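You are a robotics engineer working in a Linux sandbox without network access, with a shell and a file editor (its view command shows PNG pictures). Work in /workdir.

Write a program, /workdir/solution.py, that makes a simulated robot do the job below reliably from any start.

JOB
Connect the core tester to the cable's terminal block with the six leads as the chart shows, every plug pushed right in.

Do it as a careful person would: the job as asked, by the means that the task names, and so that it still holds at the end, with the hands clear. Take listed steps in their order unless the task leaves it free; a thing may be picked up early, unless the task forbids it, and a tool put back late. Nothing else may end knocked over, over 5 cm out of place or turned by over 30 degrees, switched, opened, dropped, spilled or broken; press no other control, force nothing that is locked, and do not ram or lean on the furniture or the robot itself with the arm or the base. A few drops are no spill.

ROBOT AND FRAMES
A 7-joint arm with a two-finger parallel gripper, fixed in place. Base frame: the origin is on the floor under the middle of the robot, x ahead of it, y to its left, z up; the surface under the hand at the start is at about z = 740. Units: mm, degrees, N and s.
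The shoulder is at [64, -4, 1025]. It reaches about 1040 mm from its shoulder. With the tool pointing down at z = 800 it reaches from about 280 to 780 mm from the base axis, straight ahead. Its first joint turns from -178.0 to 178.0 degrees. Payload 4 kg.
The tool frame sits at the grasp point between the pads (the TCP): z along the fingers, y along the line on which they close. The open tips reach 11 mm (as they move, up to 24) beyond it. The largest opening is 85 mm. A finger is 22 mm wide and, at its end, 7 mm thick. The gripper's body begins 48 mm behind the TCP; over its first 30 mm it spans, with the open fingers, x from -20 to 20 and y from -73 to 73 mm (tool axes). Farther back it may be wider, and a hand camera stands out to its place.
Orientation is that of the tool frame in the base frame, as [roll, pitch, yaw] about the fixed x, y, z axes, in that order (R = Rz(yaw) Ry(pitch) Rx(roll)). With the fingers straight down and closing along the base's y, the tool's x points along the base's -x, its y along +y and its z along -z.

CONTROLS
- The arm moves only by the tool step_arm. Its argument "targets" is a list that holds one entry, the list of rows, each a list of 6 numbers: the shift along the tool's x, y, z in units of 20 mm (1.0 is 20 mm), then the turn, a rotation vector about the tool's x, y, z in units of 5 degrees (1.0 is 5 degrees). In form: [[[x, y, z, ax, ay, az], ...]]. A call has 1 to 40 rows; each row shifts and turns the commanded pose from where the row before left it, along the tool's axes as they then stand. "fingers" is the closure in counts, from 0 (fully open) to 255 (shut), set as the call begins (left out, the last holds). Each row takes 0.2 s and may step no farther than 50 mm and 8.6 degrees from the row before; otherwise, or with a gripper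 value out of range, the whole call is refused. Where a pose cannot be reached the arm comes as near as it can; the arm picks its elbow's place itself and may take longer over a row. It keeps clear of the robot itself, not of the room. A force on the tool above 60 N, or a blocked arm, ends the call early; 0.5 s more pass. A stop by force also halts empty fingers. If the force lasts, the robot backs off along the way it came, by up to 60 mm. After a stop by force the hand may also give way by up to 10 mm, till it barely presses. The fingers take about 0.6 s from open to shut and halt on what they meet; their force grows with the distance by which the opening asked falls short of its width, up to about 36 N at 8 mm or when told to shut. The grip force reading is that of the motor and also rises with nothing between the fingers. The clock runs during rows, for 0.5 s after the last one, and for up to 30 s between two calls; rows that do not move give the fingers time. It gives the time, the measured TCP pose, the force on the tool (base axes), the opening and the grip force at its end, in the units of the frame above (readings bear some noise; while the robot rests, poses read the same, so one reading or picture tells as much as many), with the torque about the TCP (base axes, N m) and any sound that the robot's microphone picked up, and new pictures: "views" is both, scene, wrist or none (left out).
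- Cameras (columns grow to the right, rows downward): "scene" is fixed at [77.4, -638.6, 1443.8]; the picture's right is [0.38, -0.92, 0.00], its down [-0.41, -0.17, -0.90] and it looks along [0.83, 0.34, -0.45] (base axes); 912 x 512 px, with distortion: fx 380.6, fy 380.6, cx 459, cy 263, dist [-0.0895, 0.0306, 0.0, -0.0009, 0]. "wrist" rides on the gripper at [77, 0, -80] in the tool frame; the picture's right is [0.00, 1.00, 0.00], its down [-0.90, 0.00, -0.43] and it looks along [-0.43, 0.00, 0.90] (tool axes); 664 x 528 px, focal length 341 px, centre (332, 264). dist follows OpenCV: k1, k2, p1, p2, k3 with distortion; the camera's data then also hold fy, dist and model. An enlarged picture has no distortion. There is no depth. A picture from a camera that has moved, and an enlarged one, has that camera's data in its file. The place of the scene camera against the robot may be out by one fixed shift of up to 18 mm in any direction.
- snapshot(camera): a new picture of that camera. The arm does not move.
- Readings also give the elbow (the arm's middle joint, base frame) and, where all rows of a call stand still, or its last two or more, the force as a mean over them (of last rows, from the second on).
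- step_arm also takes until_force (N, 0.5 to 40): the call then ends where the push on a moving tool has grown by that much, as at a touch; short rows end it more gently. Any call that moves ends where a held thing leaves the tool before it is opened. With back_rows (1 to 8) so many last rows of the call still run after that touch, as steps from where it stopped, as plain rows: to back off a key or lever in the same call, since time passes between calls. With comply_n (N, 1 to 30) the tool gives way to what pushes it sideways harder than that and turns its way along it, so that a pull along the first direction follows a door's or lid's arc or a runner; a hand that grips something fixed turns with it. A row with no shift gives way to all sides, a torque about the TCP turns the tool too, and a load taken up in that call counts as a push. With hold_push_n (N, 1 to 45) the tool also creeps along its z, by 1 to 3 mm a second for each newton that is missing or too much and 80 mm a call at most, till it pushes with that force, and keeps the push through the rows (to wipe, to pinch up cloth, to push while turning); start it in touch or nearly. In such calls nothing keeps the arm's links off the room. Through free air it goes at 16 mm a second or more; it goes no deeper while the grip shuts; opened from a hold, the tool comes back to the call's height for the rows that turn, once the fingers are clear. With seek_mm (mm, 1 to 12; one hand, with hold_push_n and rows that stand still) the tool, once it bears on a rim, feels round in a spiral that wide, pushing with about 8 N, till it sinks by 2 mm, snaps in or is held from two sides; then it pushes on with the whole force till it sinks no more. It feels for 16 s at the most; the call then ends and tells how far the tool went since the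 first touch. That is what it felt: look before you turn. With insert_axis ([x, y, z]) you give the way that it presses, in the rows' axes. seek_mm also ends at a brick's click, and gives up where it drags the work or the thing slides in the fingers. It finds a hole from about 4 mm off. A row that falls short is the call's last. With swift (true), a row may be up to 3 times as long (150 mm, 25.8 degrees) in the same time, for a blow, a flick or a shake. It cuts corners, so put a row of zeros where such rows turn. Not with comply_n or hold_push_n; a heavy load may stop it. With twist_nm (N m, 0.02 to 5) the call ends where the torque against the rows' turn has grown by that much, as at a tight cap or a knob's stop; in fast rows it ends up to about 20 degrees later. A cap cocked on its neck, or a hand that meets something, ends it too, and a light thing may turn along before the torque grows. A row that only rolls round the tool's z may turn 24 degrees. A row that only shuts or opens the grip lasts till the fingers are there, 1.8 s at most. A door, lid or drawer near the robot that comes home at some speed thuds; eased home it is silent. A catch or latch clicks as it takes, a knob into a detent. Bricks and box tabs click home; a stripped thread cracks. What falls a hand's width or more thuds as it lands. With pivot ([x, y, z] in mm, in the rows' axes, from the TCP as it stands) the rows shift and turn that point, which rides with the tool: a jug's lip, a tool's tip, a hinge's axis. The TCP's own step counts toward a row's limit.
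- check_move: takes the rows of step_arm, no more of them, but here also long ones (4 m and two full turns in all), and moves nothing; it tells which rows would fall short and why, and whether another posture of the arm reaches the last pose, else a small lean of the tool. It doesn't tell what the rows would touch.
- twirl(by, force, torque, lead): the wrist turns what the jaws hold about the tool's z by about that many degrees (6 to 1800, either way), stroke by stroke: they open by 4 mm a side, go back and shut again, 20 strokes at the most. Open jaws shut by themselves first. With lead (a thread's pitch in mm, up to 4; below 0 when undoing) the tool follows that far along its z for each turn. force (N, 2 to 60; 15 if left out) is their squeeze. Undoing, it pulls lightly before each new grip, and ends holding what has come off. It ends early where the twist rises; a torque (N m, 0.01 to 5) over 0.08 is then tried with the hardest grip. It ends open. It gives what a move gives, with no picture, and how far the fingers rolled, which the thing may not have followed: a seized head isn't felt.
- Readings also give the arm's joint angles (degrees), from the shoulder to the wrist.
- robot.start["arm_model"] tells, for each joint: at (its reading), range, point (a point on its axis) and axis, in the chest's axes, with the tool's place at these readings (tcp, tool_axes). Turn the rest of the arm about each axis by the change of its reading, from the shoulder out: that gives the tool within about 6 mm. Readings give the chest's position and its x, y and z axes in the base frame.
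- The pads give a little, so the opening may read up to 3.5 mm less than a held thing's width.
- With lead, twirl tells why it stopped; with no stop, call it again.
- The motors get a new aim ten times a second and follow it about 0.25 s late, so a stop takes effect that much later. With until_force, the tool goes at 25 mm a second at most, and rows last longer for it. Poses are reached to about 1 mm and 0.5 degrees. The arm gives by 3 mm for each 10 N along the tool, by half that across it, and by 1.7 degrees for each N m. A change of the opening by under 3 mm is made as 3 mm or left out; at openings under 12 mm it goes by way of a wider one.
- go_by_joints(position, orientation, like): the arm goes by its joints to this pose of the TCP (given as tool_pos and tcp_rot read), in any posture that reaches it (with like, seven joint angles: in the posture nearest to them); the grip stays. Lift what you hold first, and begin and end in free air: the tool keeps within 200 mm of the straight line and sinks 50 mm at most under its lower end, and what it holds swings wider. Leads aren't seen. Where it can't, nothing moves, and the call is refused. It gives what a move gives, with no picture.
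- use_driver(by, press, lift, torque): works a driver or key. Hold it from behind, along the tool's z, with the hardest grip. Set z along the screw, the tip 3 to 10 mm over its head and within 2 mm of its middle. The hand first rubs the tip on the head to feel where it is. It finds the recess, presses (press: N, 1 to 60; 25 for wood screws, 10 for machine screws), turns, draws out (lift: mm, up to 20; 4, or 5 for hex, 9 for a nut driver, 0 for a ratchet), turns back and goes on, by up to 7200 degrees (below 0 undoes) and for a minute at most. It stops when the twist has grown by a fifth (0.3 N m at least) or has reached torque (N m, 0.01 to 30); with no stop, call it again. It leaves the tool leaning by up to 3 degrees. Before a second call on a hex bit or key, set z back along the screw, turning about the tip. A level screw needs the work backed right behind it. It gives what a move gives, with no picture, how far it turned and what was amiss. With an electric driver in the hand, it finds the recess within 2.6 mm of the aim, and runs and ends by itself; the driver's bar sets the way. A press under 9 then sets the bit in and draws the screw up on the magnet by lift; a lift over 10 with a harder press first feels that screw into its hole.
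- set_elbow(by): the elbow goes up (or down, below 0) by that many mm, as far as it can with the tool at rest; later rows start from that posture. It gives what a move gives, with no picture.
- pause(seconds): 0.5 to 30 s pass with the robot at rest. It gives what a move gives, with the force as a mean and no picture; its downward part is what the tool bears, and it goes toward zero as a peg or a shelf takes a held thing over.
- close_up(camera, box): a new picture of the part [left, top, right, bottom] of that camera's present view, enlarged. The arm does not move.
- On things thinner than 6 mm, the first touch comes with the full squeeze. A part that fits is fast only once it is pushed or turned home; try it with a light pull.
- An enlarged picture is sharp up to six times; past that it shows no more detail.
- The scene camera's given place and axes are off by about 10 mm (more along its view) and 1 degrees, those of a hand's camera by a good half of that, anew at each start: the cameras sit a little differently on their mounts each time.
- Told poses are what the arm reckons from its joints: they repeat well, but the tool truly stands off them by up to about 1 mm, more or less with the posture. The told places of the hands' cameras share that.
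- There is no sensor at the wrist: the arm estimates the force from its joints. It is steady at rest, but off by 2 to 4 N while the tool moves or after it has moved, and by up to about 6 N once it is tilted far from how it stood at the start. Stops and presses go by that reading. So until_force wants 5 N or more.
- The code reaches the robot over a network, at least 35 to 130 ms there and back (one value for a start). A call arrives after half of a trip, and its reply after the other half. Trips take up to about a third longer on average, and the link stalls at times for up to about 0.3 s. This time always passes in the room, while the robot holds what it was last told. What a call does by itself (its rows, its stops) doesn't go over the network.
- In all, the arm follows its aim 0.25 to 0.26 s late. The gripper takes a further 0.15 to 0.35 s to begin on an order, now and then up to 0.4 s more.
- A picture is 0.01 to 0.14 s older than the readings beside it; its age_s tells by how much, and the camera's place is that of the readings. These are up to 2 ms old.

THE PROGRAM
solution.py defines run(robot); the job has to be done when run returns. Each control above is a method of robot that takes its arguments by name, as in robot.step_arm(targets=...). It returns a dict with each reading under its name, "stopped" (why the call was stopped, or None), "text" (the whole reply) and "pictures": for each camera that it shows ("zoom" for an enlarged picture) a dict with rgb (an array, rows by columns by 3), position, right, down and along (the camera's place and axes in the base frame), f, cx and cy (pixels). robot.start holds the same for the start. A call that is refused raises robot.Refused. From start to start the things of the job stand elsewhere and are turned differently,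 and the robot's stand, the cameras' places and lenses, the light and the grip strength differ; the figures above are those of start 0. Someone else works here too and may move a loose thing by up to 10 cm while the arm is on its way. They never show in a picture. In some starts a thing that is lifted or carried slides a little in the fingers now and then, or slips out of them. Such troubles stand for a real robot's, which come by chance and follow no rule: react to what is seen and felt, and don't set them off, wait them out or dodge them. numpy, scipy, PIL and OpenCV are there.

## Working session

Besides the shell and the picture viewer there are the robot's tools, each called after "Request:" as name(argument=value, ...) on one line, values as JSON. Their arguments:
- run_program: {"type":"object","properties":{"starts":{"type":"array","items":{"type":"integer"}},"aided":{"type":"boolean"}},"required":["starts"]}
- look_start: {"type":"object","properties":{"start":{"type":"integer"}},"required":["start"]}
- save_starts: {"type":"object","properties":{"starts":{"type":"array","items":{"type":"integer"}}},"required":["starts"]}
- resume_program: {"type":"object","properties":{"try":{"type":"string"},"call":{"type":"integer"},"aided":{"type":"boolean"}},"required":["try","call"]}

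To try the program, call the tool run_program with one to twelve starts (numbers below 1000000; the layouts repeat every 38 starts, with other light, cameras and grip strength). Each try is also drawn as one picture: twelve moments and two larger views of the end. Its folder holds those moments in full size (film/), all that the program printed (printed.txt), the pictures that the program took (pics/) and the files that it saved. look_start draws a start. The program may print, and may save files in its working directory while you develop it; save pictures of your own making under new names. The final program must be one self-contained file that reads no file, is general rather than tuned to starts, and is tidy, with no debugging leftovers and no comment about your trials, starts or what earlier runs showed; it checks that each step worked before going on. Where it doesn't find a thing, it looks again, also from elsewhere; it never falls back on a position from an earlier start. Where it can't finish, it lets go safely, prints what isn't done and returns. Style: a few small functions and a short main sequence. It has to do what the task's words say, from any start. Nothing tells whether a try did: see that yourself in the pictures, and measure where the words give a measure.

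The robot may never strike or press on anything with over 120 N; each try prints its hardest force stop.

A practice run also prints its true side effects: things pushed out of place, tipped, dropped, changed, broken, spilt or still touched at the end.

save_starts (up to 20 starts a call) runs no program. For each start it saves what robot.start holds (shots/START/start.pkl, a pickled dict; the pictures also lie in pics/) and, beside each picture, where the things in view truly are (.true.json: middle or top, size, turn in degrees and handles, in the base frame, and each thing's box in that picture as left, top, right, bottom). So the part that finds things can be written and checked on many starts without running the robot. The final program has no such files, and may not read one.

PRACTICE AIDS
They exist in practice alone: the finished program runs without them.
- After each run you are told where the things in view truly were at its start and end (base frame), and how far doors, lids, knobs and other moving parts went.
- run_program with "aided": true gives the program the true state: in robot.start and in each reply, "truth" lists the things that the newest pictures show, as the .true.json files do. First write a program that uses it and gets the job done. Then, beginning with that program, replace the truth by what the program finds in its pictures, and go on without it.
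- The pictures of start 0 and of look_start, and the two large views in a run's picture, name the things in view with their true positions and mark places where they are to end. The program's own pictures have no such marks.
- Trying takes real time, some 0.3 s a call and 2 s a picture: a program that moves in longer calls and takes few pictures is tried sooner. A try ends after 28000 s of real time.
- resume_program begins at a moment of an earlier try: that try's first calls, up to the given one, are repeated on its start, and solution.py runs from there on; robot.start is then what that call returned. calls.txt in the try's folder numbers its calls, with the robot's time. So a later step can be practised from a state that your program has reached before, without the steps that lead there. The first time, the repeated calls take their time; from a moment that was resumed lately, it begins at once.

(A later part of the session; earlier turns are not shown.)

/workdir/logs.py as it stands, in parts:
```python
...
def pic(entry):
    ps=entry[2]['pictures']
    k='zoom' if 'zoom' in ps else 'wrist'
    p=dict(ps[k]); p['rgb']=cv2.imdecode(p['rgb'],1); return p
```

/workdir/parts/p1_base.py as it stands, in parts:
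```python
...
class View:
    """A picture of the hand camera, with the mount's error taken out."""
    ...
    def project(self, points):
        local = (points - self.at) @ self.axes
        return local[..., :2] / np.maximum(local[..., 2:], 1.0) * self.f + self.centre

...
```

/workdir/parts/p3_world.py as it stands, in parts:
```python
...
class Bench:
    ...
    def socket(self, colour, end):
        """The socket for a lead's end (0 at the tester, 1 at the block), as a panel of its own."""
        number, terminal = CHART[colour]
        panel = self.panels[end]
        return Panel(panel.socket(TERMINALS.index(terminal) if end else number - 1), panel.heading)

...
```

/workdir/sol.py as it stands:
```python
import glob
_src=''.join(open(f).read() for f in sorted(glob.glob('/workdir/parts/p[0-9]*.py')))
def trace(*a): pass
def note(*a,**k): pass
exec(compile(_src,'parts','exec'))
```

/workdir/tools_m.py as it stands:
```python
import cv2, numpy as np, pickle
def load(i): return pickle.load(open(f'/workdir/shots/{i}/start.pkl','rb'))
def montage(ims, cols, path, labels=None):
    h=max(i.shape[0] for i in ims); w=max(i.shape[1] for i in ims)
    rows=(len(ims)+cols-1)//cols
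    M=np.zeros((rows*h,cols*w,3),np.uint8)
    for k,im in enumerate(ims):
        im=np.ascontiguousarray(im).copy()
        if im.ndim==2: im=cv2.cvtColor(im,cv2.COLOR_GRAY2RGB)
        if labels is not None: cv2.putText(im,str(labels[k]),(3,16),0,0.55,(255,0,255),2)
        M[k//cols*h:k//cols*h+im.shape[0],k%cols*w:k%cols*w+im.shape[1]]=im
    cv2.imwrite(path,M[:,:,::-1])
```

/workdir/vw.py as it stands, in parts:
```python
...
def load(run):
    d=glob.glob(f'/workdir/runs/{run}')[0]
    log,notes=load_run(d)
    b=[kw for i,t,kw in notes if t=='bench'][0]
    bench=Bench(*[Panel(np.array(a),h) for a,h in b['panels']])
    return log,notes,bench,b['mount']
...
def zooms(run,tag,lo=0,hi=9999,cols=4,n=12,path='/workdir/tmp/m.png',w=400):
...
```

```bash
cd /workdir && cat parts/p5_sockets.py parts/p6_main.py parts/dev.py; cat vw.py sm.py ins.py; python3 sm.py '013_*'
```

```text
# ---------------------------------------------------------------- plugging in

CARRY_Z, STAND_OFF = BENCH + 92, 8.0
HOME = PIN_TIP - BODY_FRONT


def carry(hand, bench, goal):
    """Take the held plug to a pose before its socket, keeping low. False where it did not get there."""
    start = hand.pose
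    lifts = [raised(start.shifted(-back * ahead(start.heading)), CARRY_Z) for back in (30, 0)]
    lift = next((p for p in lifts if route_is_free(bench, [start, p], 14, 4)), lifts[-1])
    forward, left, _ = bench.frame.local(lift.at)
    near, routes = raised(goal.shifted(-20 * ahead(goal.heading)), CARRY_Z - 10), []
    for lane, tilt in ((-105, 12.0), (-140, 8.0), (-180, 2.0)):
        out = Pose(bench.frame.point(min(forward, lane), left, CARRY_Z - BENCH), lift.heading, tilt)
        before = Pose(bench.frame.point(lane, bench.frame.local(goal.at)[1], CARRY_Z - BENCH), goal.heading, tilt)
        routes += [[lift, out, before, near], [lift, replace(out, heading=goal.heading), before, near]]
    route = next((r for r in routes if route_is_free(bench, r, 14, 4)), routes[0])
    return hand.move(lift, speed=80) and holds_plug(hand) and hand.reach(*route[1:], goal, speed=130) and holds_plug(hand)


def set_down(hand, bench, hold):
    """Lay the plug on the bench again, if it is still in the fingers."""
    if holds_plug(hand):
        lying = Pose(hand.at * [1, 1, 0] + UP * (BENCH + 28), hand.pose.heading, 12.0)
        back = raised(hand.pose.shifted(-50 * ahead(hand.pose.heading)), CARRY_Z)
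        lying = plan_laying(lying, bench, hold.plug, 15.0, lying.heading) or lying.shifted(-100 * ahead(lying.heading))
        hand.move(back, raised(lying, CARRY_Z), lying.shifted(15 * UP), speed=100)
        hand.move(lying, speed=25, until_force=8)
    expect(bench, hold.plug, hand.at)
    let_go(hand, 24.0)


def sight_hole(view, socket):
    """The socket, set right by where its dark hole shows in the picture; None where it does not."""
    grid = np.arange(-80, 81) / 10
    face = view.sample(socket.point(left=-grid[None], up=-grid[:, None])).min(2)
    radius = np.hypot(*np.meshgrid(grid[40:-40], grid[40:-40]))
    rim, hole = np.exp(-((radius - 2.9) / 0.25) ** 2), np.exp(-((radius - 2.0) / 0.4) ** 2)
    scores = cv2.matchTemplate(np.log(np.float32(face) + 25), np.float32(rim / rim.sum() - hole / hole.sum()), cv2.TM_CCORR)
    down, right = np.array(np.unravel_index(scores.argmax(), scores.shape)) / 10 - 4
    trace("   hole", round(float(scores.max()), 2), "right", round(right, 1), "down", round(down, 1))
    return Panel(socket.point(left=-right, up=-down), socket.heading) if scores.max() > 0.55 else None


def look_in_hand(hand, hold, socket, pin):
    """An enlarged picture of the held plug before the socket, and the hold as it shows there."""
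    guess = hold.plug_with(hand.measured)
    view = hand.look_at(np.array([guess.point(SLEEVE_END - 3), socket.at]))
    image = shading_free(view.rgb)

    def fitted(plug):
        return fit_plug(view, image, plug, [1.5, 0.5, 0.7, 2, 4, 8], pin=pin, flanks=False)

    best = max((fitted(replace(guess, roll=roll)) for roll in (0, 15, 30)), key=lambda plug: plug.fit)
    slid = max((fitted(replace(guess, roll=best.roll).moved([along, 0, 0, 0, pitch, 0]))
                for along, pitch in product((-7, -3.5, 0, 3.5, 7), (-24, -12, 0, 12, 24))), key=lambda plug: plug.fit)
    trace("   held", ((best.at - guess.at) @ guess.axes).round(1), "p", round(best.pitch - guess.pitch, 1), "fit", round(best.fit, 2), "slid", ((slid.at - guess.at) @ guess.axes).round(1), round(slid.pitch - guess.pitch, 1), round(slid.fit, 2), "SLID" * int(slid.fit > best.fit + 0.05))
    best = slid if slid.fit > best.fit + 0.05 else best
    note("held", guess=guess, best=best, socket=socket, pin=pin)
    return view, Hold(best, hand.measured)


def advance(hand, hold, socket, depth, **options):
    """Move the pin's tip along the socket's axis, making up for what the arm stands off it."""
    hand.move(hand.pose.shifted(socket.point(depth) - socket.point(*hold.tip(hand, socket))), **options)


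def enter(hand, hold, socket):
    """Aim the pin at the socket and slide it in, again after a miss. The hold, and whether it is in."""
    for _ in range(4):
        view, hold = look_in_hand(hand, hold, socket, pin=True)
        hole = sight_hole(view, socket) or socket
        if not holds_plug(hand) or abs(hold.plug_with(hold.pose_for(hole, 0)).pitch) > 12:
            break
        hand.move(hold.pose_for(hole, -STAND_OFF + 2), speed=30)
        advance(hand, hold, hole, -4.0, speed=20)
        advance(hand, hold, hole, -1.5, speed=15)
        trace("   at", hold.tip(hand, hole).round(1))
        advance(hand, hold, hole, 7.0, speed=10, until_force=9)
        view, hold = look_in_hand(hand, hold, hole, pin=hold.tip(hand, hole)[0] < 3)
        depth, *off_axis = hold.tip(hand, hole)
        trace("   in", hold.tip(hand, hole).round(1))
        if depth > 3 and np.hypot(*off_axis) < 2.5 and holds_plug(hand):
            return hold, True
        tip = hold.plug.point(PIN_TIP)
        touch = view.on_plane(view.project(tip), hole.at, ahead(hole.heading))
        hold = Hold(replace(hold.plug, at=hold.plug.at + (touch - tip) * (abs(depth) < 3)), hold.pose)
        trace("MISS")
        hand.move(hand.pose.shifted(-(STAND_OFF + 7) * ahead(hole.heading)), speed=30)
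        hand.reach(hold.pose_for(hole, -STAND_OFF), speed=30)
    return hold, False


def push_home(hand, hold, socket):
    """Push till the plug has snapped in and goes no deeper, then ease off. Whether it snapped."""
    way, start, snapped = ahead(socket.heading), hand.force, False
    for _ in range(20):
        before, after_snap = hold.tip(hand, socket)[0], snapped
        free = hand.move(hand.pose.shifted(way * np.clip(HOME - before, 4, 6)), speed=14)
        depth, push = hold.tip(hand, socket)[0], (start - hand.force) @ way
        snapped = snapped or "snap" in str(hand.reading.get("heard"))
        trace("   push", round(depth, 1), round(push, 1))
        if not free or (after_snap and depth - before < 1.6 and push > 10) or depth > HOME + 5.5 or push > 50:
            break
    hand.move(hand.pose.shifted(-way * max((hand.pose.at - hand.at) @ way - 2, 0)), speed=40)
    return snapped


def seen_in_socket(view, socket, colour):
    """The plug as it shows in the socket, or None."""
    image, guess = shading_free(view.rgb), Plug(colour, socket.point(-BODY_FRONT), socket.heading)
    fits = [fit_plug(view, image, guess.moved([-out, 0, 0, 0, 0, roll]), [3, 0.7, 0.3, 2, 2, 8], pin=False)
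            for out in (0, 3, 6, 10) for roll in (0, 15, 30)]
    best = max(fits, key=lambda plug: plug.fit)
    trace("   seat", socket.local(best.at).round(1), round(best.fit, 2))
    note("seat", best=best, socket=socket)
    return best if best.fit > 0.6 else None


def stands_out(plug, socket):
    return socket.local(plug.at)[0] < -BODY_FRONT - 1.8


def press_shoulder(hand, bench, plug, socket):
    """Take an entered plug by its sleeve, where it cannot slide through the fingers, and push it home."""
    axes = tool_axes(socket.heading, 15.0)
    pose = Pose(plug.point(SHOULDER_AT - 1.5) - 2.5 * UP - axes @ [-11, 0, finger_reach(8)], socket.heading, 15.0)
    trace("PRESS", plug.colour)
    travel(hand, bench, pose.shifted(45 * UP), 20.0)
    come_down(hand, pose, 20.0)
    push_home(hand, Hold(plug, hand.measured.shifted(1.5 * ahead(socket.heading))), socket)
    let_go(hand, 22.0)


def make_sure(hand, bench, colour, end, snapped=True):
    """Look at a plug from just above, and press it again while it is not right in."""
    socket = bench.socket(colour, end)
    for _ in range(3):
        view = hand.look_at(socket.point(np.array([-55.0, 0.0])))
        plug = seen_in_socket(view, socket, colour)
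        if plug is None and sight_hole(view, socket):
            return False
        if snapped and (plug is None or not stands_out(plug, socket)):
            return True
        press_shoulder(hand, bench, plug or Plug(colour, socket.point(-BODY_FRONT - 6), socket.heading), socket)
        snapped = True
    return True


def end_for(bench, plug):
    """A lead's first plug goes to the farther box only where that will not drag its twin along."""
    ends = sorted(bench.open_ends(plug.colour), key=lambda end: np.linalg.norm(bench.panels[end].at - plug.at))
    twin = twin_of(bench, plug) or plug
    slack = np.linalg.norm(bench.socket(plug.colour, ends[-1]).at - twin.at) < 375 and bench.frame.local(twin.at)[0] < -40
    return ends[-1] if slack else ends[0]


def connect(hand, bench, hold):
    """Carry the held plug to its socket and push it in."""
    colour, end = hold.plug.colour, end_for(bench, hold.plug)
    socket = bench.socket(colour, end)
    trace("connect", colour, end)
    entered = carry(hand, bench, hold.pose_for(socket, -STAND_OFF))
    if entered:
        hold, entered = enter(hand, hold, socket)
    if not entered:
        set_down(hand, bench, hold)
        return False
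    snapped = push_home(hand, hold, socket)
    let_go(hand, 22.0)
    if not make_sure(hand, bench, colour, end, snapped):
        expect(bench, hold.plug, hand.at)
        return False
    bench.plugged.add((colour, end))
    return True


def check_all(hand, bench):
    """Look at every plug once more; one that has come out counts as loose again."""
    for end, panel in enumerate(bench.panels):
        travel(hand, bench, Pose(panel.point(-45, 0, 110), panel.heading, 10.0), 30.0)
        view = hand.look()
        plugs = {colour: seen_in_socket(view, bench.socket(colour, end), colour) for colour in COLOURS}
        for colour, plug in plugs.items():
            socket = bench.socket(colour, end)
            if plug is None or stands_out(plug, socket):
                trace("RECHECK", colour, end)
                travel(hand, bench, Pose(socket.point(-35, 0, 60), socket.heading, 15.0), 22.0)
                if not make_sure(hand, bench, colour, end):
                    bench.plugged.remove((colour, end))
    return len(bench.plugged) == 2 * len(CHART)


# ---------------------------------------------------------------- the job

def wire_up(hand, bench):
    for spot in SURVEY_SPOTS:
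        inspect(hand, bench, bench.frame.point(*spot))
    for _ in range(36):
        if len(bench.plugged) == 2 * len(CHART) and check_all(hand, bench):
            return
        plug = next_plug(hand, bench)
        trace("next", plug.colour, bench.frame.local(plug.at).round(), round(wrap(plug.heading - bench.frame.heading)), "t", hand.reading["time_s"])
        if bench.failures_near(plug) < 2 and plan_grasp(bench, plug):
            hold = pick_up(hand, bench, plug)
            if hold and connect(hand, bench, hold):
                continue
            trace("FAILED", plug.colour, "held" if hold else "not held")
        else:
            tow(hand, bench, plug)
        bench.failures.append((plug.colour, plug.at))
    raise GiveUp("too many attempts failed")


def run(robot):
    hand = Hand(robot)
    bench = Bench(*find_panels(hand))
    note('bench', mount=hand.mount, panels=[(p.at, p.heading) for p in bench.panels])
    try:
        wire_up(hand, bench)
    except GiveUp as reason:
        print("Not done:", reason)
    travel(hand, bench, Pose(bench.frame.point(-60, 0, 230), bench.frame.heading, 25.0), 30)
    hand.look(); note("end")


# ---- development wrapper
import pickle, time as _time
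class _Spy:
    def __init__(s, robot):
        s._r=robot; s.start=robot.start; s.Refused=robot.Refused; s.log=[]; s.t0=_time.time(); s.rec('start',{},robot.start)
    def rec(s,name,kw,r):
        d={k:v for k,v in r.items() if k!='pictures'}
        d['pictures']={c:{k:(v if k!='rgb' else cv2.imencode('.jpg',v,[1,97,cv2.IMWRITE_JPEG_SAMPLING_FACTOR,cv2.IMWRITE_JPEG_SAMPLING_FACTOR_444])[1]) for k,v in p.items()} for c,p in r.get('pictures',{}).items()}
        s.log.append((name,kw,d))
        if name=='step_arm':
            odd=[f'{k}: {v}'[:110] for k,v in r.items() if k not in ('stopped','text','time_s','tool_pos','tcp_rot','ft_force','torque','grip_width','grasp_force','joint angles','elbow','chest position','chest axes','truth','pictures','mean force') and 'joints allow' not in k]
            trace(f"      #{len(s.log)-1} t{r['time_s']} n{len(kw['targets'][0])}",r['tool_pos'],r['tcp_rot'],'F',r['ft_force'],'w',r['grip_width'],'J',[round(j) for j in r['joint angles']],*odd)
    def __getattr__(s,name):
        f=getattr(s._r,name)
        def g(**kw):
            r=f(**kw); s.rec(name,kw,r); return r
        return g
NOTES=[]
_TRACE=open('trace.txt','w') if __name__!='sol' else None
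def trace(*a):
    if _TRACE: print(*a,file=_TRACE,flush=True)
def note(tag,**kw): NOTES.append((len(SPY.log)-1,tag,{k:({a:b for a,b in vars(v).items() if a!='sight'} if hasattr(v,'__dataclass_fields__') else v) for k,v in kw.items()}))
_run=run
def run(robot):
    global SPY
    SPY=_Spy(robot)
    try: _run(SPY)
    finally:
        pickle.dump((SPY.log,NOTES),open('log.pkl','wb')); print('real',round(_time.time()-SPY.t0))
import sys
from logs import *
from tools_m import montage
import sol
from sol import *
def load(run):
    d=glob.glob(f'/workdir/runs/{run}')[0]
    log,notes=load_run(d)
    b=[kw for i,t,kw in notes if t=='bench'][0]
    bench=Bench(*[Panel(np.array(a),h) for a,h in b['panels']])
    return log,notes,bench,b['mount']
def top(view,bench,scale=2.0):
    u=np.arange(170,-330,-scale); v=np.arange(580,-580,-scale)
    P=bench.frame.point(u[:,None],v[None],4.0)
    im=view.sample(P); im[(P-view.at)@view.axes[:,2]<10]=0
    return im
def tops(run,lo=0,hi=9999,cols=3,path='/workdir/tmp/m.png',raw=False):
    log,notes,bench,mount=load(run); ims=[];lab=[]
    for i,t,kw in notes:
        if t in('sight','end') and lo<=i<=hi:
            v=View(pic(log[i]),mount)
            if raw or v.at[2]>950:
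                ims.append(cv2.resize(v.rgb[:400],(500,301)) if raw else top(v,bench)); lab.append(f"#{i} t{log[i-1][2].get('time_s')}")
    montage(ims,cols,path,lab)
def draw(view,p,col,im):
    pts,_=outline(view,p)
    for q in view.project(p.at+pts@p.axes.T): cv2.circle(im,(int(q[0]*4),int(q[1]*4)),8,col,-1,cv2.LINE_AA,2)
def zooms(run,tag,lo=0,hi=9999,cols=4,n=12,path='/workdir/tmp/m.png',w=400):
    log,notes,bench,mount=load(run); ims=[];lab=[]
    for i,t,kw in notes:
        if t==tag and lo<=i<=hi:
            v=View(pic(log[i]),mount); im=v.rgb.copy()
            draw(v,Plug(**kw['best']),(255,0,255),im)
            q=v.project(kw['socket']['at']); cv2.drawMarker(im,(int(q[0]),int(q[1])),(0,255,255),0,14,1)
            ims.append(cv2.resize(im,(w,int(w*528/664)),interpolation=cv2.INTER_AREA)); lab.append(f"#{i} {kw['best']['fit']:.2f}")
    montage(ims[:n],cols,path,lab)
# one line per event of a batch
import sys,re,glob
from vw import *
for d in sorted(glob.glob('/workdir/runs/'+sys.argv[1]),key=lambda d:int(d.split('start')[1])):
    out=[]
    for l in open(d+'/trace.txt'):
        w=l.split()
        if not w: continue
        if w[0]=='next': cur=w[1][0]
        if w[0]=='connect': out.append(w[1][0]+w[2])
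        if w[0]=='tow': out.append('T'+w[1][0])
        if w[0]=='no': out.append('NOTOW'+w[3][0])
        if w[0]=='FAILED': out.append('F'+w[1][0]+('h' if w[2]=='held' else ''))
        if w[0] in('MISS','PRESS','RECHECK'): out.append(w[0])
        if w[0]=='refused': out.append('REFUSED')
        if 'SLID' in l: out.append('SLID')
        if 'left the tool' in l: out.append('LOST')
        elif 'out of reach' in l: out.append('OOR'+w[0])
        elif w[0][0]=='#' and 'stopped' in l: out.append('stop'+w[0])
        if 'heard' in l and 'snap' not in l: out.append('['+l.split('heard: ')[1][:12].strip()+']')
    try:
        log,notes,bench,mount=load(d.split('/')[-1])
        T=[t for t in log[-1][2].get('truth',[]) or [] if 'plug' in t['name']]
        dep=[min((bench.socket(t['name'].split()[0],e).local(np.array(t['centre'])) for e in (0,1)),key=np.linalg.norm) for t in T]
        res=f"n={len(T)} u={min([x[0] for x in dep]):.1f}..{max([x[0] for x in dep]):.1f} off={max([np.hypot(*x[1:]) for x in dep]):.1f}" if T else ''
    except Exception as e: res=repr(e)
    s=int(d.split('start')[1]); print(s,f'(L{s%38})',res,' '.join(out))
import sys,re,glob
from vw import *
for d in sorted(glob.glob('/workdir/runs/'+sys.argv[1])):
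    log,notes,bench,mount=load(d.split('/')[-1])
    T=[t for t in log[-1][2].get('truth',[]) if 'plug' in t['name']]
    print(d[-10:], 'truth u,z',[(t['name'][0],*(np.round(min([p.local(np.array(t['centre'])) for p in bench.panels],key=lambda l:abs(l[1])),1)[[0]]).tolist()) for t in sorted(T,key=lambda t:-bench.frame.local(np.array(t['centre']))[1])])
    txt=open(d+'/trace.txt').read()
    for blk in txt.split('\nconnect ')[1:]:
        blk=blk.split('\nnext')[0]
        out=blk.split('\n')[0].ljust(9)
        for l in blk.split('\n')[1:]:
            l=l.strip()
            if l.startswith('hole'): out+=' H'+','.join(l.split()[1::2])
            if l.startswith('at '): out+=' at'+re.sub(r'\s+',' ',l[3:])
            if l.startswith('push'): out+=' '+'/'.join(str(round(float(x))) if k else x for k,x in enumerate(l.split()[1:]))
            if 'heard' in l: out+=' *'+l.split('heard: ')[1][:8]
            if l.startswith('seat'): out+=' S'+l.split('[')[1].split()[0]
        print(out)
0 (L0) n=10 u=-10.3..-9.9 off=1.5 g0 g1 SLID w1 Tw w0 To o0 o1 Fy Ty y1 Ty y0 Tr r0 Tr r1 Tb Tb b0 b1 RECHECK
1 (L1) n=10 u=-112.0..112.1 off=328.3 o1 stop#48 MISS stop#56 MISS stop#64 SLID MISS stop#72 MISS Foh o0 stop#97 MISS stop#105 MISS stop#113 MISS stop#121 SLID Foh o1 stop#149 Foh o0 stop#179 SLID MISS stop#187 SLID MISS SLID Foh o1 SLID Foh g0 stop#240 SLID Fgh g1 SLID stop#270 MISS stop#278 MISS stop#286 MISS stop#294 MISS stop#299 Fgh Tg r0 SLID Frh Tg g0 SLID SLID MISS Fgh g1 SLID MISS SLID SLID MISS stop#437 Fgh g1 SLID stop#466 Fgh r0 SLID SLID Frh Tg g1 SLID Fgh g1 stop#554 SLID MISS stop#562 SLID Fgh Tg r0 LOST Frh r0 SLID Frh stop#631 Fw b0 SLID Fbh w0 LOST Fwh b0 SLID SLID MISS SLID Fbh b0 Fbh Tw Tw Tw w1 SLID stop#805 Fwh Tg Tg Tw Tw w0 SLID stop#872 SLID MISS Fwh w1 SLID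 SLID MISS SLID SLID MISS SLID Fwh Tw stop#951
2 (L2) n=10 u=-10.5..-9.2 off=0.8 o1 o0 SLID g1 g0 w1 w0 SLID b0 SLID b1 Tr Tr Tr r0 r1 SLID y1 SLID y0 RECHECK RECHECK
3 (L3) n=10 u=-12.1..-10.6 off=1.5 o0 o1 r0 SLID r1 Tw Tw Tw g1 Tg Tg g0 Tw b0 SLID b1 w1 SLID w0 SLID y1 SLID y0 SLID
5 (L5) n=10 u=-9.6..-9.4 off=0.5 g0 g1 o0 SLID MISS SLID Foh o0 To o1 b0 b1 Tr Tr Tr r0 SLID MISS SLID r1 SLID Ty y1 SLID MISS SLID y0 SLID Fyh Ty y0 w1 w0 RECHECK
6 (L6) n=10 u=-10.1..-8.4 off=1.2 g0 g1 Fo o1 To stop#122 To o0 r0 r1 SLID b0 SLID b1 Tw w1 w0 SLID y1 y0 SLID
8 (L8) n=10 u=-14.9..-9.9 off=0.7 g0 g1 o0 o1 Ty y1 SLID Ty stop#190 Ty stop#210 LOST Ty y0 SLID PRESS stop#278 PRESS stop#297 PRESS stop#315 w1 SLID w0 PRESS PRESS PRESS Tr r0 SLID r1 SLID b0 SLID b1 RECHECK PRESS stop#574 PRESS stop#593 PRESS stop#614 RECHECK PRESS PRESS PRESS RECHECK PRESS PRESS PRESS
9 (L9) n=10 u=-10.2..-9.3 off=0.5 o1 o0 SLID stop#73 MISS Tg g0 g1 w1 w0 y1 y0 SLID b0 b1 Tr Tr Tr Tr Fr Tr Tr Fr Tr Tr OOR#425 Tr stop#453 Fr r0 SLID SLID MISS r1 SLID
10 (L10) n=10 u=-10.5..-8.8 off=0.7 g1 Tg g0 o0 SLID o1 r0 r1 SLID w1 SLID w0 SLID y1 y0 b0 b1 RECHECK
11 (L11) n=10 u=-13.8..-11.4 off=3.7 r1 r0 g1 Tg g0 o0 To o1 SLID b0 b1 y1 SLID y0 Tw Tw w1 w0 RECHECK RECHECK
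12 (L12) n=10 u=-10.1..-9.9 off=0.8 g1 g0 y1 y0 b0 b1 SLID w1 w0 SLID To o0 LOST Foh r0 r1 To o0 To o1
13 (L13) n=10 u=-11.0..-9.8 off=0.8 g0 SLID g1 o1 o0 r0 SLID Tr r1 b0 b1 w1 Tw w0 SLID Ty y1 y0 RECHECK
```

```bash
cd /workdir && grep -h calibrated runs/013_*/trace.txt | cut -c1-230; echo; grep -v '^      #' runs/013_start1/trace.txt | head -50 | cut -c1-200; cat logs.py; ls runs
```

```text
calibrated 54 0.11 [-1.88  3.21  1.06  0.17 -0.2  -0.04] [Panel(at=array([610.27907383, 362.14518996, 785.        ]), heading=np.float64(-0.00911184301592332)), Panel(at=array([609.99961054, 136.00144785, 785.        ]), heading=n
calibrated 35 0.07 [-2.84 -2.32 10.12 -0.3  -0.75  0.85] [Panel(at=array([415.67771175, 585.45277238, 785.        ]), heading=np.float64(45.07115435082228)), Panel(at=array([575.42873792, 425.91084817, 785.        ]), heading=np.f
calibrated 55 0.09 [ 6.3  -0.33  2.28 -0.06  0.36  0.25] [Panel(at=array([351.76641518, 510.81069413, 785.        ]), heading=np.float64(44.864209539663875)), Panel(at=array([510.91093877, 350.54895984, 785.        ]), heading=np.
calibrated 53 0.35 [-4.46 -5.14  0.49  0.25  0.3  -0.24] [Panel(at=array([350.0918421 , 585.77448813, 785.        ]), heading=np.float64(45.36426225764536)), Panel(at=array([511.97391444, 425.93645056, 785.        ]), heading=np.f
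calibrated 51 0.1 [-0.62  1.07 13.24  0.53 -0.39  0.17] [Panel(at=array([560.03235582, 162.73112904, 785.        ]), heading=np.float64(0.070557436666964)), Panel(at=array([560.02719954, -63.27215157, 785.        ]), heading=np.fl
calibrated 52 0.16 [-1.45 -0.3  -4.57  0.61  0.24  0.24] [Panel(at=array([660.01105882, 213.27604728, 785.        ]), heading=np.float64(0.028236171544438565)), Panel(at=array([659.91880354, -13.04412896, 785.        ]), heading=n
calibrated 52 0.13 [ 3.12 -1.78 11.46  0.61 -0.12 -0.3 ] [Panel(at=array([559.725433  , 163.31741714, 785.        ]), heading=np.float64(-0.09533683388502406)), Panel(at=array([559.38204076, -62.68555628, 785.        ]), heading=n
calibrated 54 0.12 [-3.55e+00 -2.03e+00  1.07e+01 -3.00e-02  1.00e-02 -1.20e-01] [Panel(at=array([351.37065919, 512.89994542, 785.        ]), heading=np.float64(45.13862286633629)), Panel(at=array([511.48847646, 353.40584815, 785.
calibrated 55 0.1 [  0.51   3.19 -13.67  -0.3   -0.46  -0.68] [Panel(at=array([559.57181458, 212.95324564, 785.        ]), heading=np.float64(0.02310919105569801)), Panel(at=array([559.45220163, -13.01023944, 785.        ]), headi
calibrated 53 0.14 [ 1.57 -0.72  3.98 -0.47  0.14  0.46] [Panel(at=array([386.87160382, 546.19268505, 785.        ]), heading=np.float64(44.867339195152816)), Panel(at=array([546.49502759, 385.94611021, 785.        ]), heading=np.
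calibrated 56 0.13 [-1.39 -4.27 -0.65  0.04 -0.04 -0.35] [Panel(at=array([559.92237077, 213.11987695, 785.        ]), heading=np.float64(0.03713079513221118)), Panel(at=array([560.11881666, -12.7821202 , 785.        ]), heading=np
calibrated 59 0.11 [-8.13 -4.11 -6.1   0.14 -0.59 -0.29] [Panel(at=array([351.29720212, 511.09877127, 785.        ]), heading=np.float64(44.98718529710411)), Panel(at=array([510.75653745, 351.38276927, 785.        ]), heading=np.f

posture [-23.4, 27.6, -82.7, 106.0, -140.9, -61.1, -41.8] 15.0 None
calibrated 35 0.07 [-2.84 -2.32 10.12 -0.3  -0.75  0.85] [Panel(at=array([415.67771175, 585.45277238, 785.        ]), heading=np.float64(45.07115435082228)), Panel(at=array([575.42873792, 425.91084817
   sees [('orange', -134.0, 225.0, 22, 0.88), ('orange', -120.0, 190.0, 23, 0.86), ('red', -83.0, 354.0, -6, 0.85), ('red', -88.0, 317.0, -7, 0.84)]
   sees [('red', -88.0, 317.0, -7, 0.89), ('blue', 21.0, 388.0, -16, 0.88), ('blue', 11.0, 352.0, -16, 0.86), ('red', -83.0, 354.0, -7, 0.85), ('orange', -134.0, 224.0, 24, 0.72), ('orange', -119.0, 1
   sees [('blue', 11.0, 352.0, -16, 0.93), ('red', -84.0, 354.0, -6, 0.91), ('blue', 21.0, 388.0, -16, 0.9), ('red', -88.0, 317.0, -6, 0.85)]
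   sees [('green', -59.0, -179.0, 9, 0.88), ('green', -55.0, -219.0, 3, 0.87), ('orange', -135.0, 225.0, 23, 0.85), ('orange', -120.0, 190.0, 24, 0.84), ('white', -48.0, -328.0, -27, 0.67)]
   sees [('green', -59.0, -179.0, 11, 0.9), ('white', -64.0, -361.0, -31, 0.87), ('green', -55.0, -219.0, 6, 0.87), ('white', -49.0, -328.0, -27, 0.87)]
   sees [('green', -55.0, -218.0, 6, 0.92), ('white', -64.0, -360.0, -31, 0.92), ('green', -60.0, -179.0, 11, 0.91), ('white', -49.0, -328.0, -26, 0.88), ('yellow', 88.0, -318.0, 34, 0.8), ('yellow', 
   sees [('green', -55.0, -218.0, 5, 0.93), ('green', -60.0, -179.0, 10, 0.91), ('white', -49.0, -328.0, -27, 0.91), ('yellow', 89.0, -318.0, 34, 0.88), ('white', -64.0, -360.0, -32, 0.85), ('yellow',
next orange [-120.  190.    8.] 24 t 57.3
   sees [('red', -91.0, 317.0, -6, 0.91), ('orange', -124.0, 189.0, 24, 0.89), ('orange', -138.0, 224.0, 24, 0.89)]
connect orange 1
   held [2.1 0.5 0.6] p 1.8 fit 0.36 slid [ 6.4 -0.1 -0.1] -0.1 0.39 
   hole 0.15 right -0.6 down -2.4
   at [-1.6  0.3 -0.2]
   held [-0.1  0.1 -0.1] p 0.6 fit 0.37 slid [ 3.  -0.3 -0.2] -2.3 0.39 
   in [1.9 0.1 0.4]
MISS
   held [1.  0.6 0.4] p -1.7 fit 0.42 slid [ 6.2 -0.6 -0. ] 3.1 0.37 
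   hole 0.15 right 0.4 down 0.5
   at [-1.4 -0.1  0.5]
   held [-0.1 -0.   0.2] p -1.0 fit 0.39 slid [-0.1 -0.   0.1] -0.7 0.41 
   in [ 0.7 -0.9 -0. ]
MISS
   held [ 1.1 -0.   0.1] p -1.8 fit 0.36 slid [1.2 0.2 0.1] -1.8 0.32 
   hole 0.15 right 0.4 down -1.2
   at [-1.6 -0.1 -0.2]
   held [ 0.2 -0.1 -0. ] p 0.0 fit 0.31 slid [0.8 0.  0.3] -11.0 0.39 SLID
   in [ 1.3 -0.6 -5.2]
MISS
   held [-0.   0.1  0.2] p 1.1 fit 0.33 slid [-7.3  0.2  0. ] -29.9 0.38 
   hole 0.25 right -3.7 down 1.7
   at [-1.7  0.3  0.3]
   held [-0.2  0.4  0. ] p -2.6 fit 0.4 slid [-0.2  0.5  0. ] -2.6 0.45 
   in [-0.1 -0.2 -0.8]
MISS
FAILED orange held
   sees [('green', -55.0, -219.0, 5, 0.88), ('green', -59.0, -179.0, 10, 0.87), ('white', -49.0, -328.0, -27, 0.87), ('white', -64.0, -360.0, -32, 0.84), ('orange', -147.0, -100.0, -35, 0.84)]
next orange [-147. -100.    8.] -35 t 115.6
   sees [('orange', -143.0, -101.0, -35, 0.89)]
connect orange 0
   held [1.9 0.2 0.9] p 0.7 fit 0.41 slid [3.2 0.4 0.1] 1.4 0.41 
   hole 0.14 right 0.2 down -4.0
   at [-1.2  0.2 -0.6]
   held [0.3 0.1 0.2] p 0.9 fit 0.44 slid [4.1 0.2 0.6] -16.4 0.42 
   in [ 1.8 -0.3 -0.4]
MISS
   held [ 0.2  0.2 -0.2] p -1.6 fit 0.45 slid [ 0.2  0.2 -0.3] -1.5 0.45 
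   hole 0.12 right -0.7 down 0.5
   at [-1.4 -0.1  0.5]
import pickle, cv2, numpy as np, glob
def load_run(path):
    log,notes=pickle.load(open(path+'/log.pkl','rb'))
    return log,notes
def pic(entry):
    ps=entry[2]['pictures']
    k='zoom' if 'zoom' in ps else 'wrist'
    p=dict(ps[k]); p['rgb']=cv2.imdecode(p['rgb'],1); return p
002_start1
004_start0
005_start0
006_start0
007_start0
007_start3
008_start39
008_start40
008_start42
008_start43
008_start44
008_start45
008_start46
008_start47
008_start48
008_start49
008_start50
008_start51
009_start52
009_start53
009_start54
009_start55
009_start56
009_start57
009_start58
009_start59
009_start60
009_start61
009_start62
009_start63
010_start64
010_start65
010_start66
010_start67
010_start68
010_start69
010_start70
010_start71
010_start72
010_start73
010_start74
010_start75
011_start45
011_start70
011_start72
012_start2
012_start4
012_start9
013_start0
013_start1
013_start10
013_start11
013_start12
013_start13
013_start2
013_start3
013_start5
013_start6
013_start8
013_start9
```

```bash
cd /workdir && python3 -c "
from vw import *
zooms('013_start1','held',0,130,n=8,w=480,cols=4)
"
```

```text
(no output)
```

View /workdir/tmp/m.png

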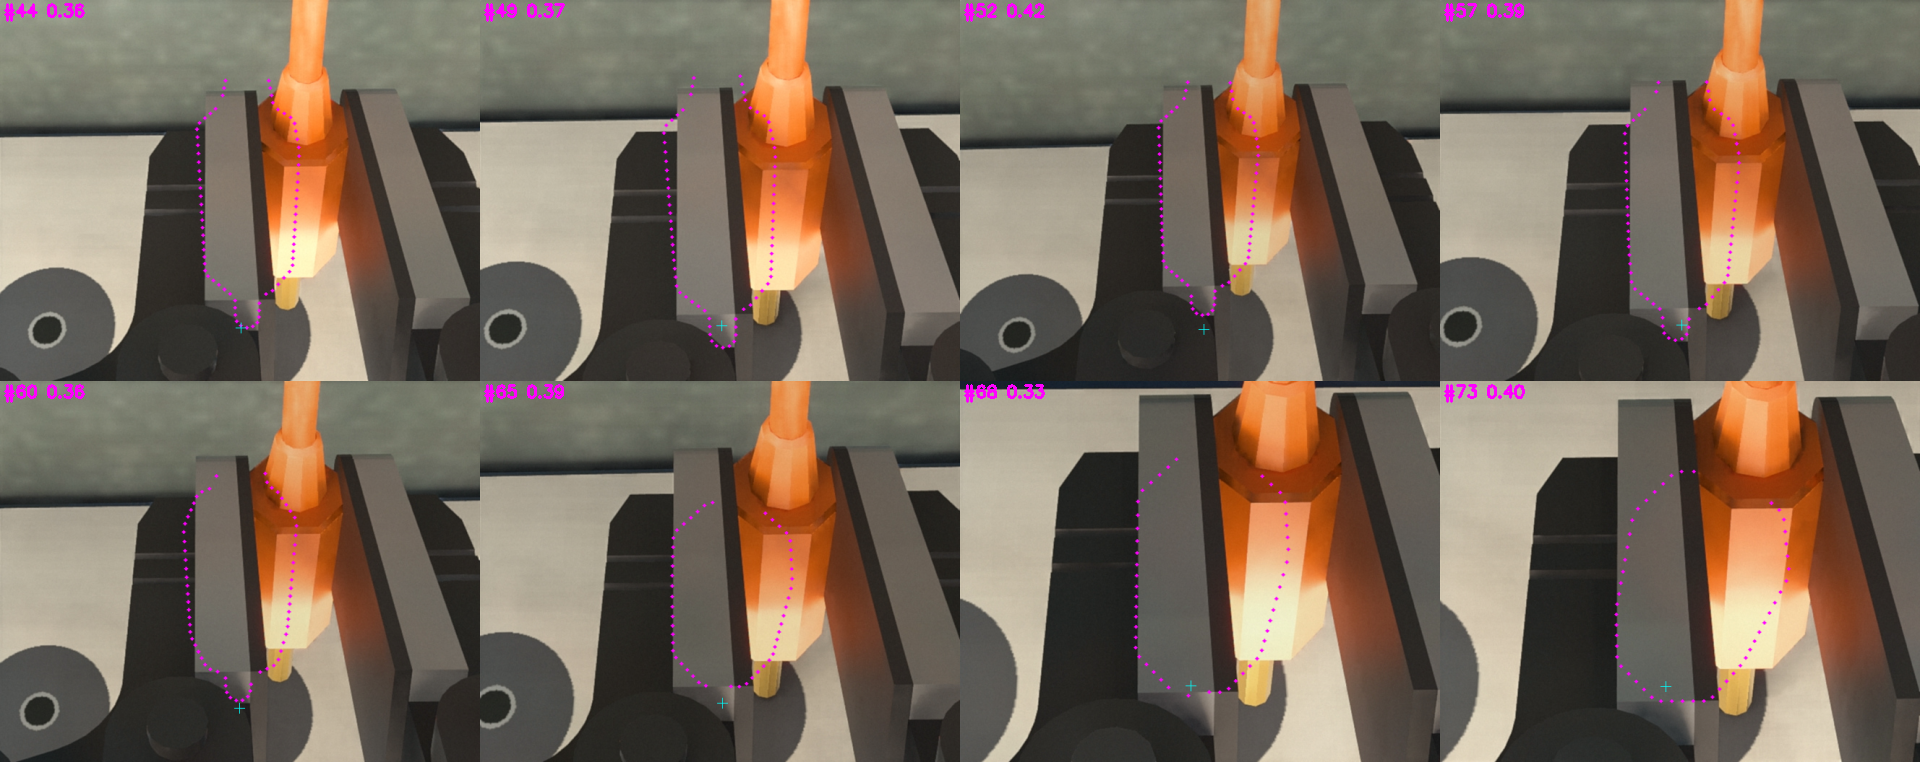

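```bash
cd /workdir && head -30 runs/013_start1/trace.txt | cut -c1-220; cat > t_cal3.py <<'EOF'
from vw import *
log,notes,bench,mount=load(sys.argv[1])
ims=[];lab=[]
for i,e in enumerate(log[:notes[0][0]+1]):
    if e[0]=='snapshot':
        v=View(pic(e),mount); im=v.rgb.copy()
        for p in bench.panels:
            for k in range(6):
                q=v.project(p.socket(k)); cv2.drawMarker(im,(int(q[0]),int(q[1])),(0,255,255),0,10,1)
        at=np.array(log[i-1][2]['tool_pos']); ax=Rotation.from_euler('xyz',log[i-1][2]['tcp_rot'],degrees=True).as_matrix()
        for z in (-4,7,19):
            q=v.project(at+ax@[11,0,z]); cv2.drawMarker(im,(int(q[0]),int(q[1])),(255,0,255),0,10,1)
        ims.append(im); lab.append(str(i))
montage(ims[-9:],3,'tmp/m.png',lab[-9:])
EOF
python3 t_cal3.py 013_start1
```

```text
posture [-23.4, 27.6, -82.7, 106.0, -140.9, -61.1, -41.8] 15.0 None
      #2 t16.0 n2 [407.3, 234.9, 1010.7] [-179.9, 15.3, -149.9] F [1.2, 1.5, 0.1] w 85.3 J [-24, 27, -83, 106, -141, -61, -42]
      #4 t18.3 n8 [394.6, 419.5, 955.7] [-179.8, 30.0, -132.2] F [0.9, -0.7, -0.5] w 85.3 J [10, 34, -64, 109, -114, -41, -61]
      #6 t20.4 n6 [502.9, 346.9, 935.3] [-179.9, 20.2, -132.4] F [0.3, 1.4, 0.0] w 85.3 J [-2, 45, -67, 94, -125, -53, -32]
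      #8 t22.5 n7 [568.1, 389.5, 935.4] [-179.8, 0.3, -102.3] F [0.9, 1.0, 0.6] w 85.3 J [20, 63, -65, 46, -126, -93, 18]
      #10 t24.5 n7 [536.5, 383.8, 886.1] [-179.7, 20.1, -132.3] F [0.2, 0.3, 0.6] w 85.3 J [5, 53, -62, 88, -119, -52, -34]
      #12 t27.0 n9 [368.3, 544.9, 885.9] [-180.0, 20.2, -132.4] F [-0.8, 1.3, -0.5] w 85.3 J [34, 52, -56, 84, -117, -56, -58]
      #13 t28.0 n2 [367.3, 544.4, 884.7] [179.9, 20.2, -132.4] F [0.1, 1.1, -0.3] w 85.3 J [34, 52, -56, 85, -116, -56, -58]
      #15 t30.1 n7 [359.4, 574.7, 954.8] [-179.8, 0.0, -162.3] F [0.3, 0.3, -0.5] w 85.3 J [49, 60, -54, 39, -135, -94, -62]
      #17 t32.4 n8 [350.2, 526.8, 904.9] [-180.0, 32.2, -132.5] F [-0.2, 1.2, 0.3] w 85.3 J [35, 42, -50, 102, -102, -42, -80]
      #19 t34.3 n6 [323.1, 497.3, 945.0] [179.8, 0.0, -132.2] F [0.2, 1.1, -0.9] w 85.3 J [35, 53, -63, 68, -135, -84, -44]
      #20 t36.7 n4 [323.3, 497.1, 945.3] [179.9, 0.0, -132.3] F [0.2, 1.0, -0.9] w 0.0 J [35, 53, -63, 68, -135, -84, -44]
      #22 t39.0 n4 [323.3, 497.1, 945.3] [179.8, 0.0, -132.3] F [0.2, 1.1, -1.0] w 83.6 J [35, 53, -63, 68, -135, -84, -44]
calibrated 35 0.07 [-2.84 -2.32 10.12 -0.3  -0.75  0.85] [Panel(at=array([415.67771175, 585.45277238, 785.        ]), heading=np.float64(45.07115435082228)), Panel(at=array([575.42873792, 425.91084817, 785.        ]), he
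      #23 t42.4 n8 [133.6, 610.9, 987.9] [-180.0, -0.1, -134.7] F [0.3, 1.3, -1.5] w 29.3 J [65, 55, -58, 46, -136, -94, -58]
   sees [('orange', -134.0, 225.0, 22, 0.88), ('orange', -120.0, 190.0, 23, 0.86), ('red', -83.0, 354.0, -6, 0.85), ('red', -88.0, 317.0, -7, 0.84)]
      #25 t44.3 n5 [145.1, 720.7, 969.0] [-179.8, 20.1, -135.0] F [-0.7, -0.7, -0.3] w 29.3 J [76, 59, -49, 41, -122, -82, -61]
   sees [('red', -88.0, 317.0, -7, 0.89), ('blue', 21.0, 388.0, -16, 0.88), ('blue', 11.0, 352.0, -16, 0.86), ('red', -83.0, 354.0, -7, 0.85), ('orange', -134.0, 224.0, 24, 0.72), ('orange', -119.0, 190.0, 25, 0.7)]
      #27 t46.6 n6 [280.2, 672.0, 982.3] [-179.9, 10.2, -134.8] F [0.3, 0.5, -0.9] w 29.3 J [63, 61, -54, 30, -127, -92, -42]
   sees [('blue', 11.0, 352.0, -16, 0.93), ('red', -84.0, 354.0, -6, 0.91), ('blue', 21.0, 388.0, -16, 0.9), ('red', -88.0, 317.0, -6, 0.85)]
      #29 t49.6 n10 [381.1, 392.0, 988.4] [179.9, 0.0, -134.8] F [0.0, 0.8, 0.6] w 29.3 J [18, 45, -66, 76, -140, -84, -36]
   sees [('green', -59.0, -179.0, 9, 0.88), ('green', -55.0, -219.0, 3, 0.87), ('orange', -135.0, 225.0, 23, 0.85), ('orange', -120.0, 190.0, 24, 0.84), ('white', -48.0, -328.0, -27, 0.67)]
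      #31 t53.0 n11 [601.3, 144.2, 988.7] [-180.0, 0.0, -134.8] F [-0.6, 1.5, -0.7] w 29.3 J [-12, 52, -67, 63, -134, -90, 2]
   sees [('green', -59.0, -179.0, 11, 0.9), ('white', -64.0, -361.0, -31, 0.87), ('green', -55.0, -219.0, 6, 0.87), ('white', -49.0, -328.0, -27, 0.87)]
      #33 t55.1 n6 [740.0, 184.8, 982.9] [-180.0, 10.0, -134.9] F [-0.1, 0.8, -0.1] w 29.3 J [1, 63, -64, 30, -128, -92, 17]
   sees [('green', -55.0, -218.0, 6, 0.92), ('white', -64.0, -360.0, -31, 0.92), ('green', -60.0, -179.0, 11, 0.91), ('white', -49.0, -328.0, -26, 0.88), ('yellow', 88.0, -318.0, 34, 0.8), ('yellow', 110.0, -349.0, 34, 0
      #35 t57.3 n6 [662.4, 290.8, 983.0] [-180.0, 10.1, -134.9] F [-0.1, 0.8, -0.2] w 29.3 J [5, 58, -65, 47, -129, -85, -2]
   sees [('green', -55.0, -218.0, 5, 0.93), ('green', -60.0, -179.0, 10, 0.91), ('white', -49.0, -328.0, -27, 0.91), ('yellow', 89.0, -318.0, 34, 0.88), ('white', -64.0, -360.0, -32, 0.85), ('yellow', 110.0, -349.0, 34, 
next orange [-120.  190.    8.] 24 t 57.3
      #37 t61.4 n15 [276.6, 558.4, 846.1] [179.9, 14.8, -111.0] F [-0.9, 0.9, 0.9] w 26.5 J [38, 57, -60, 87, -117, -56, -44]
```

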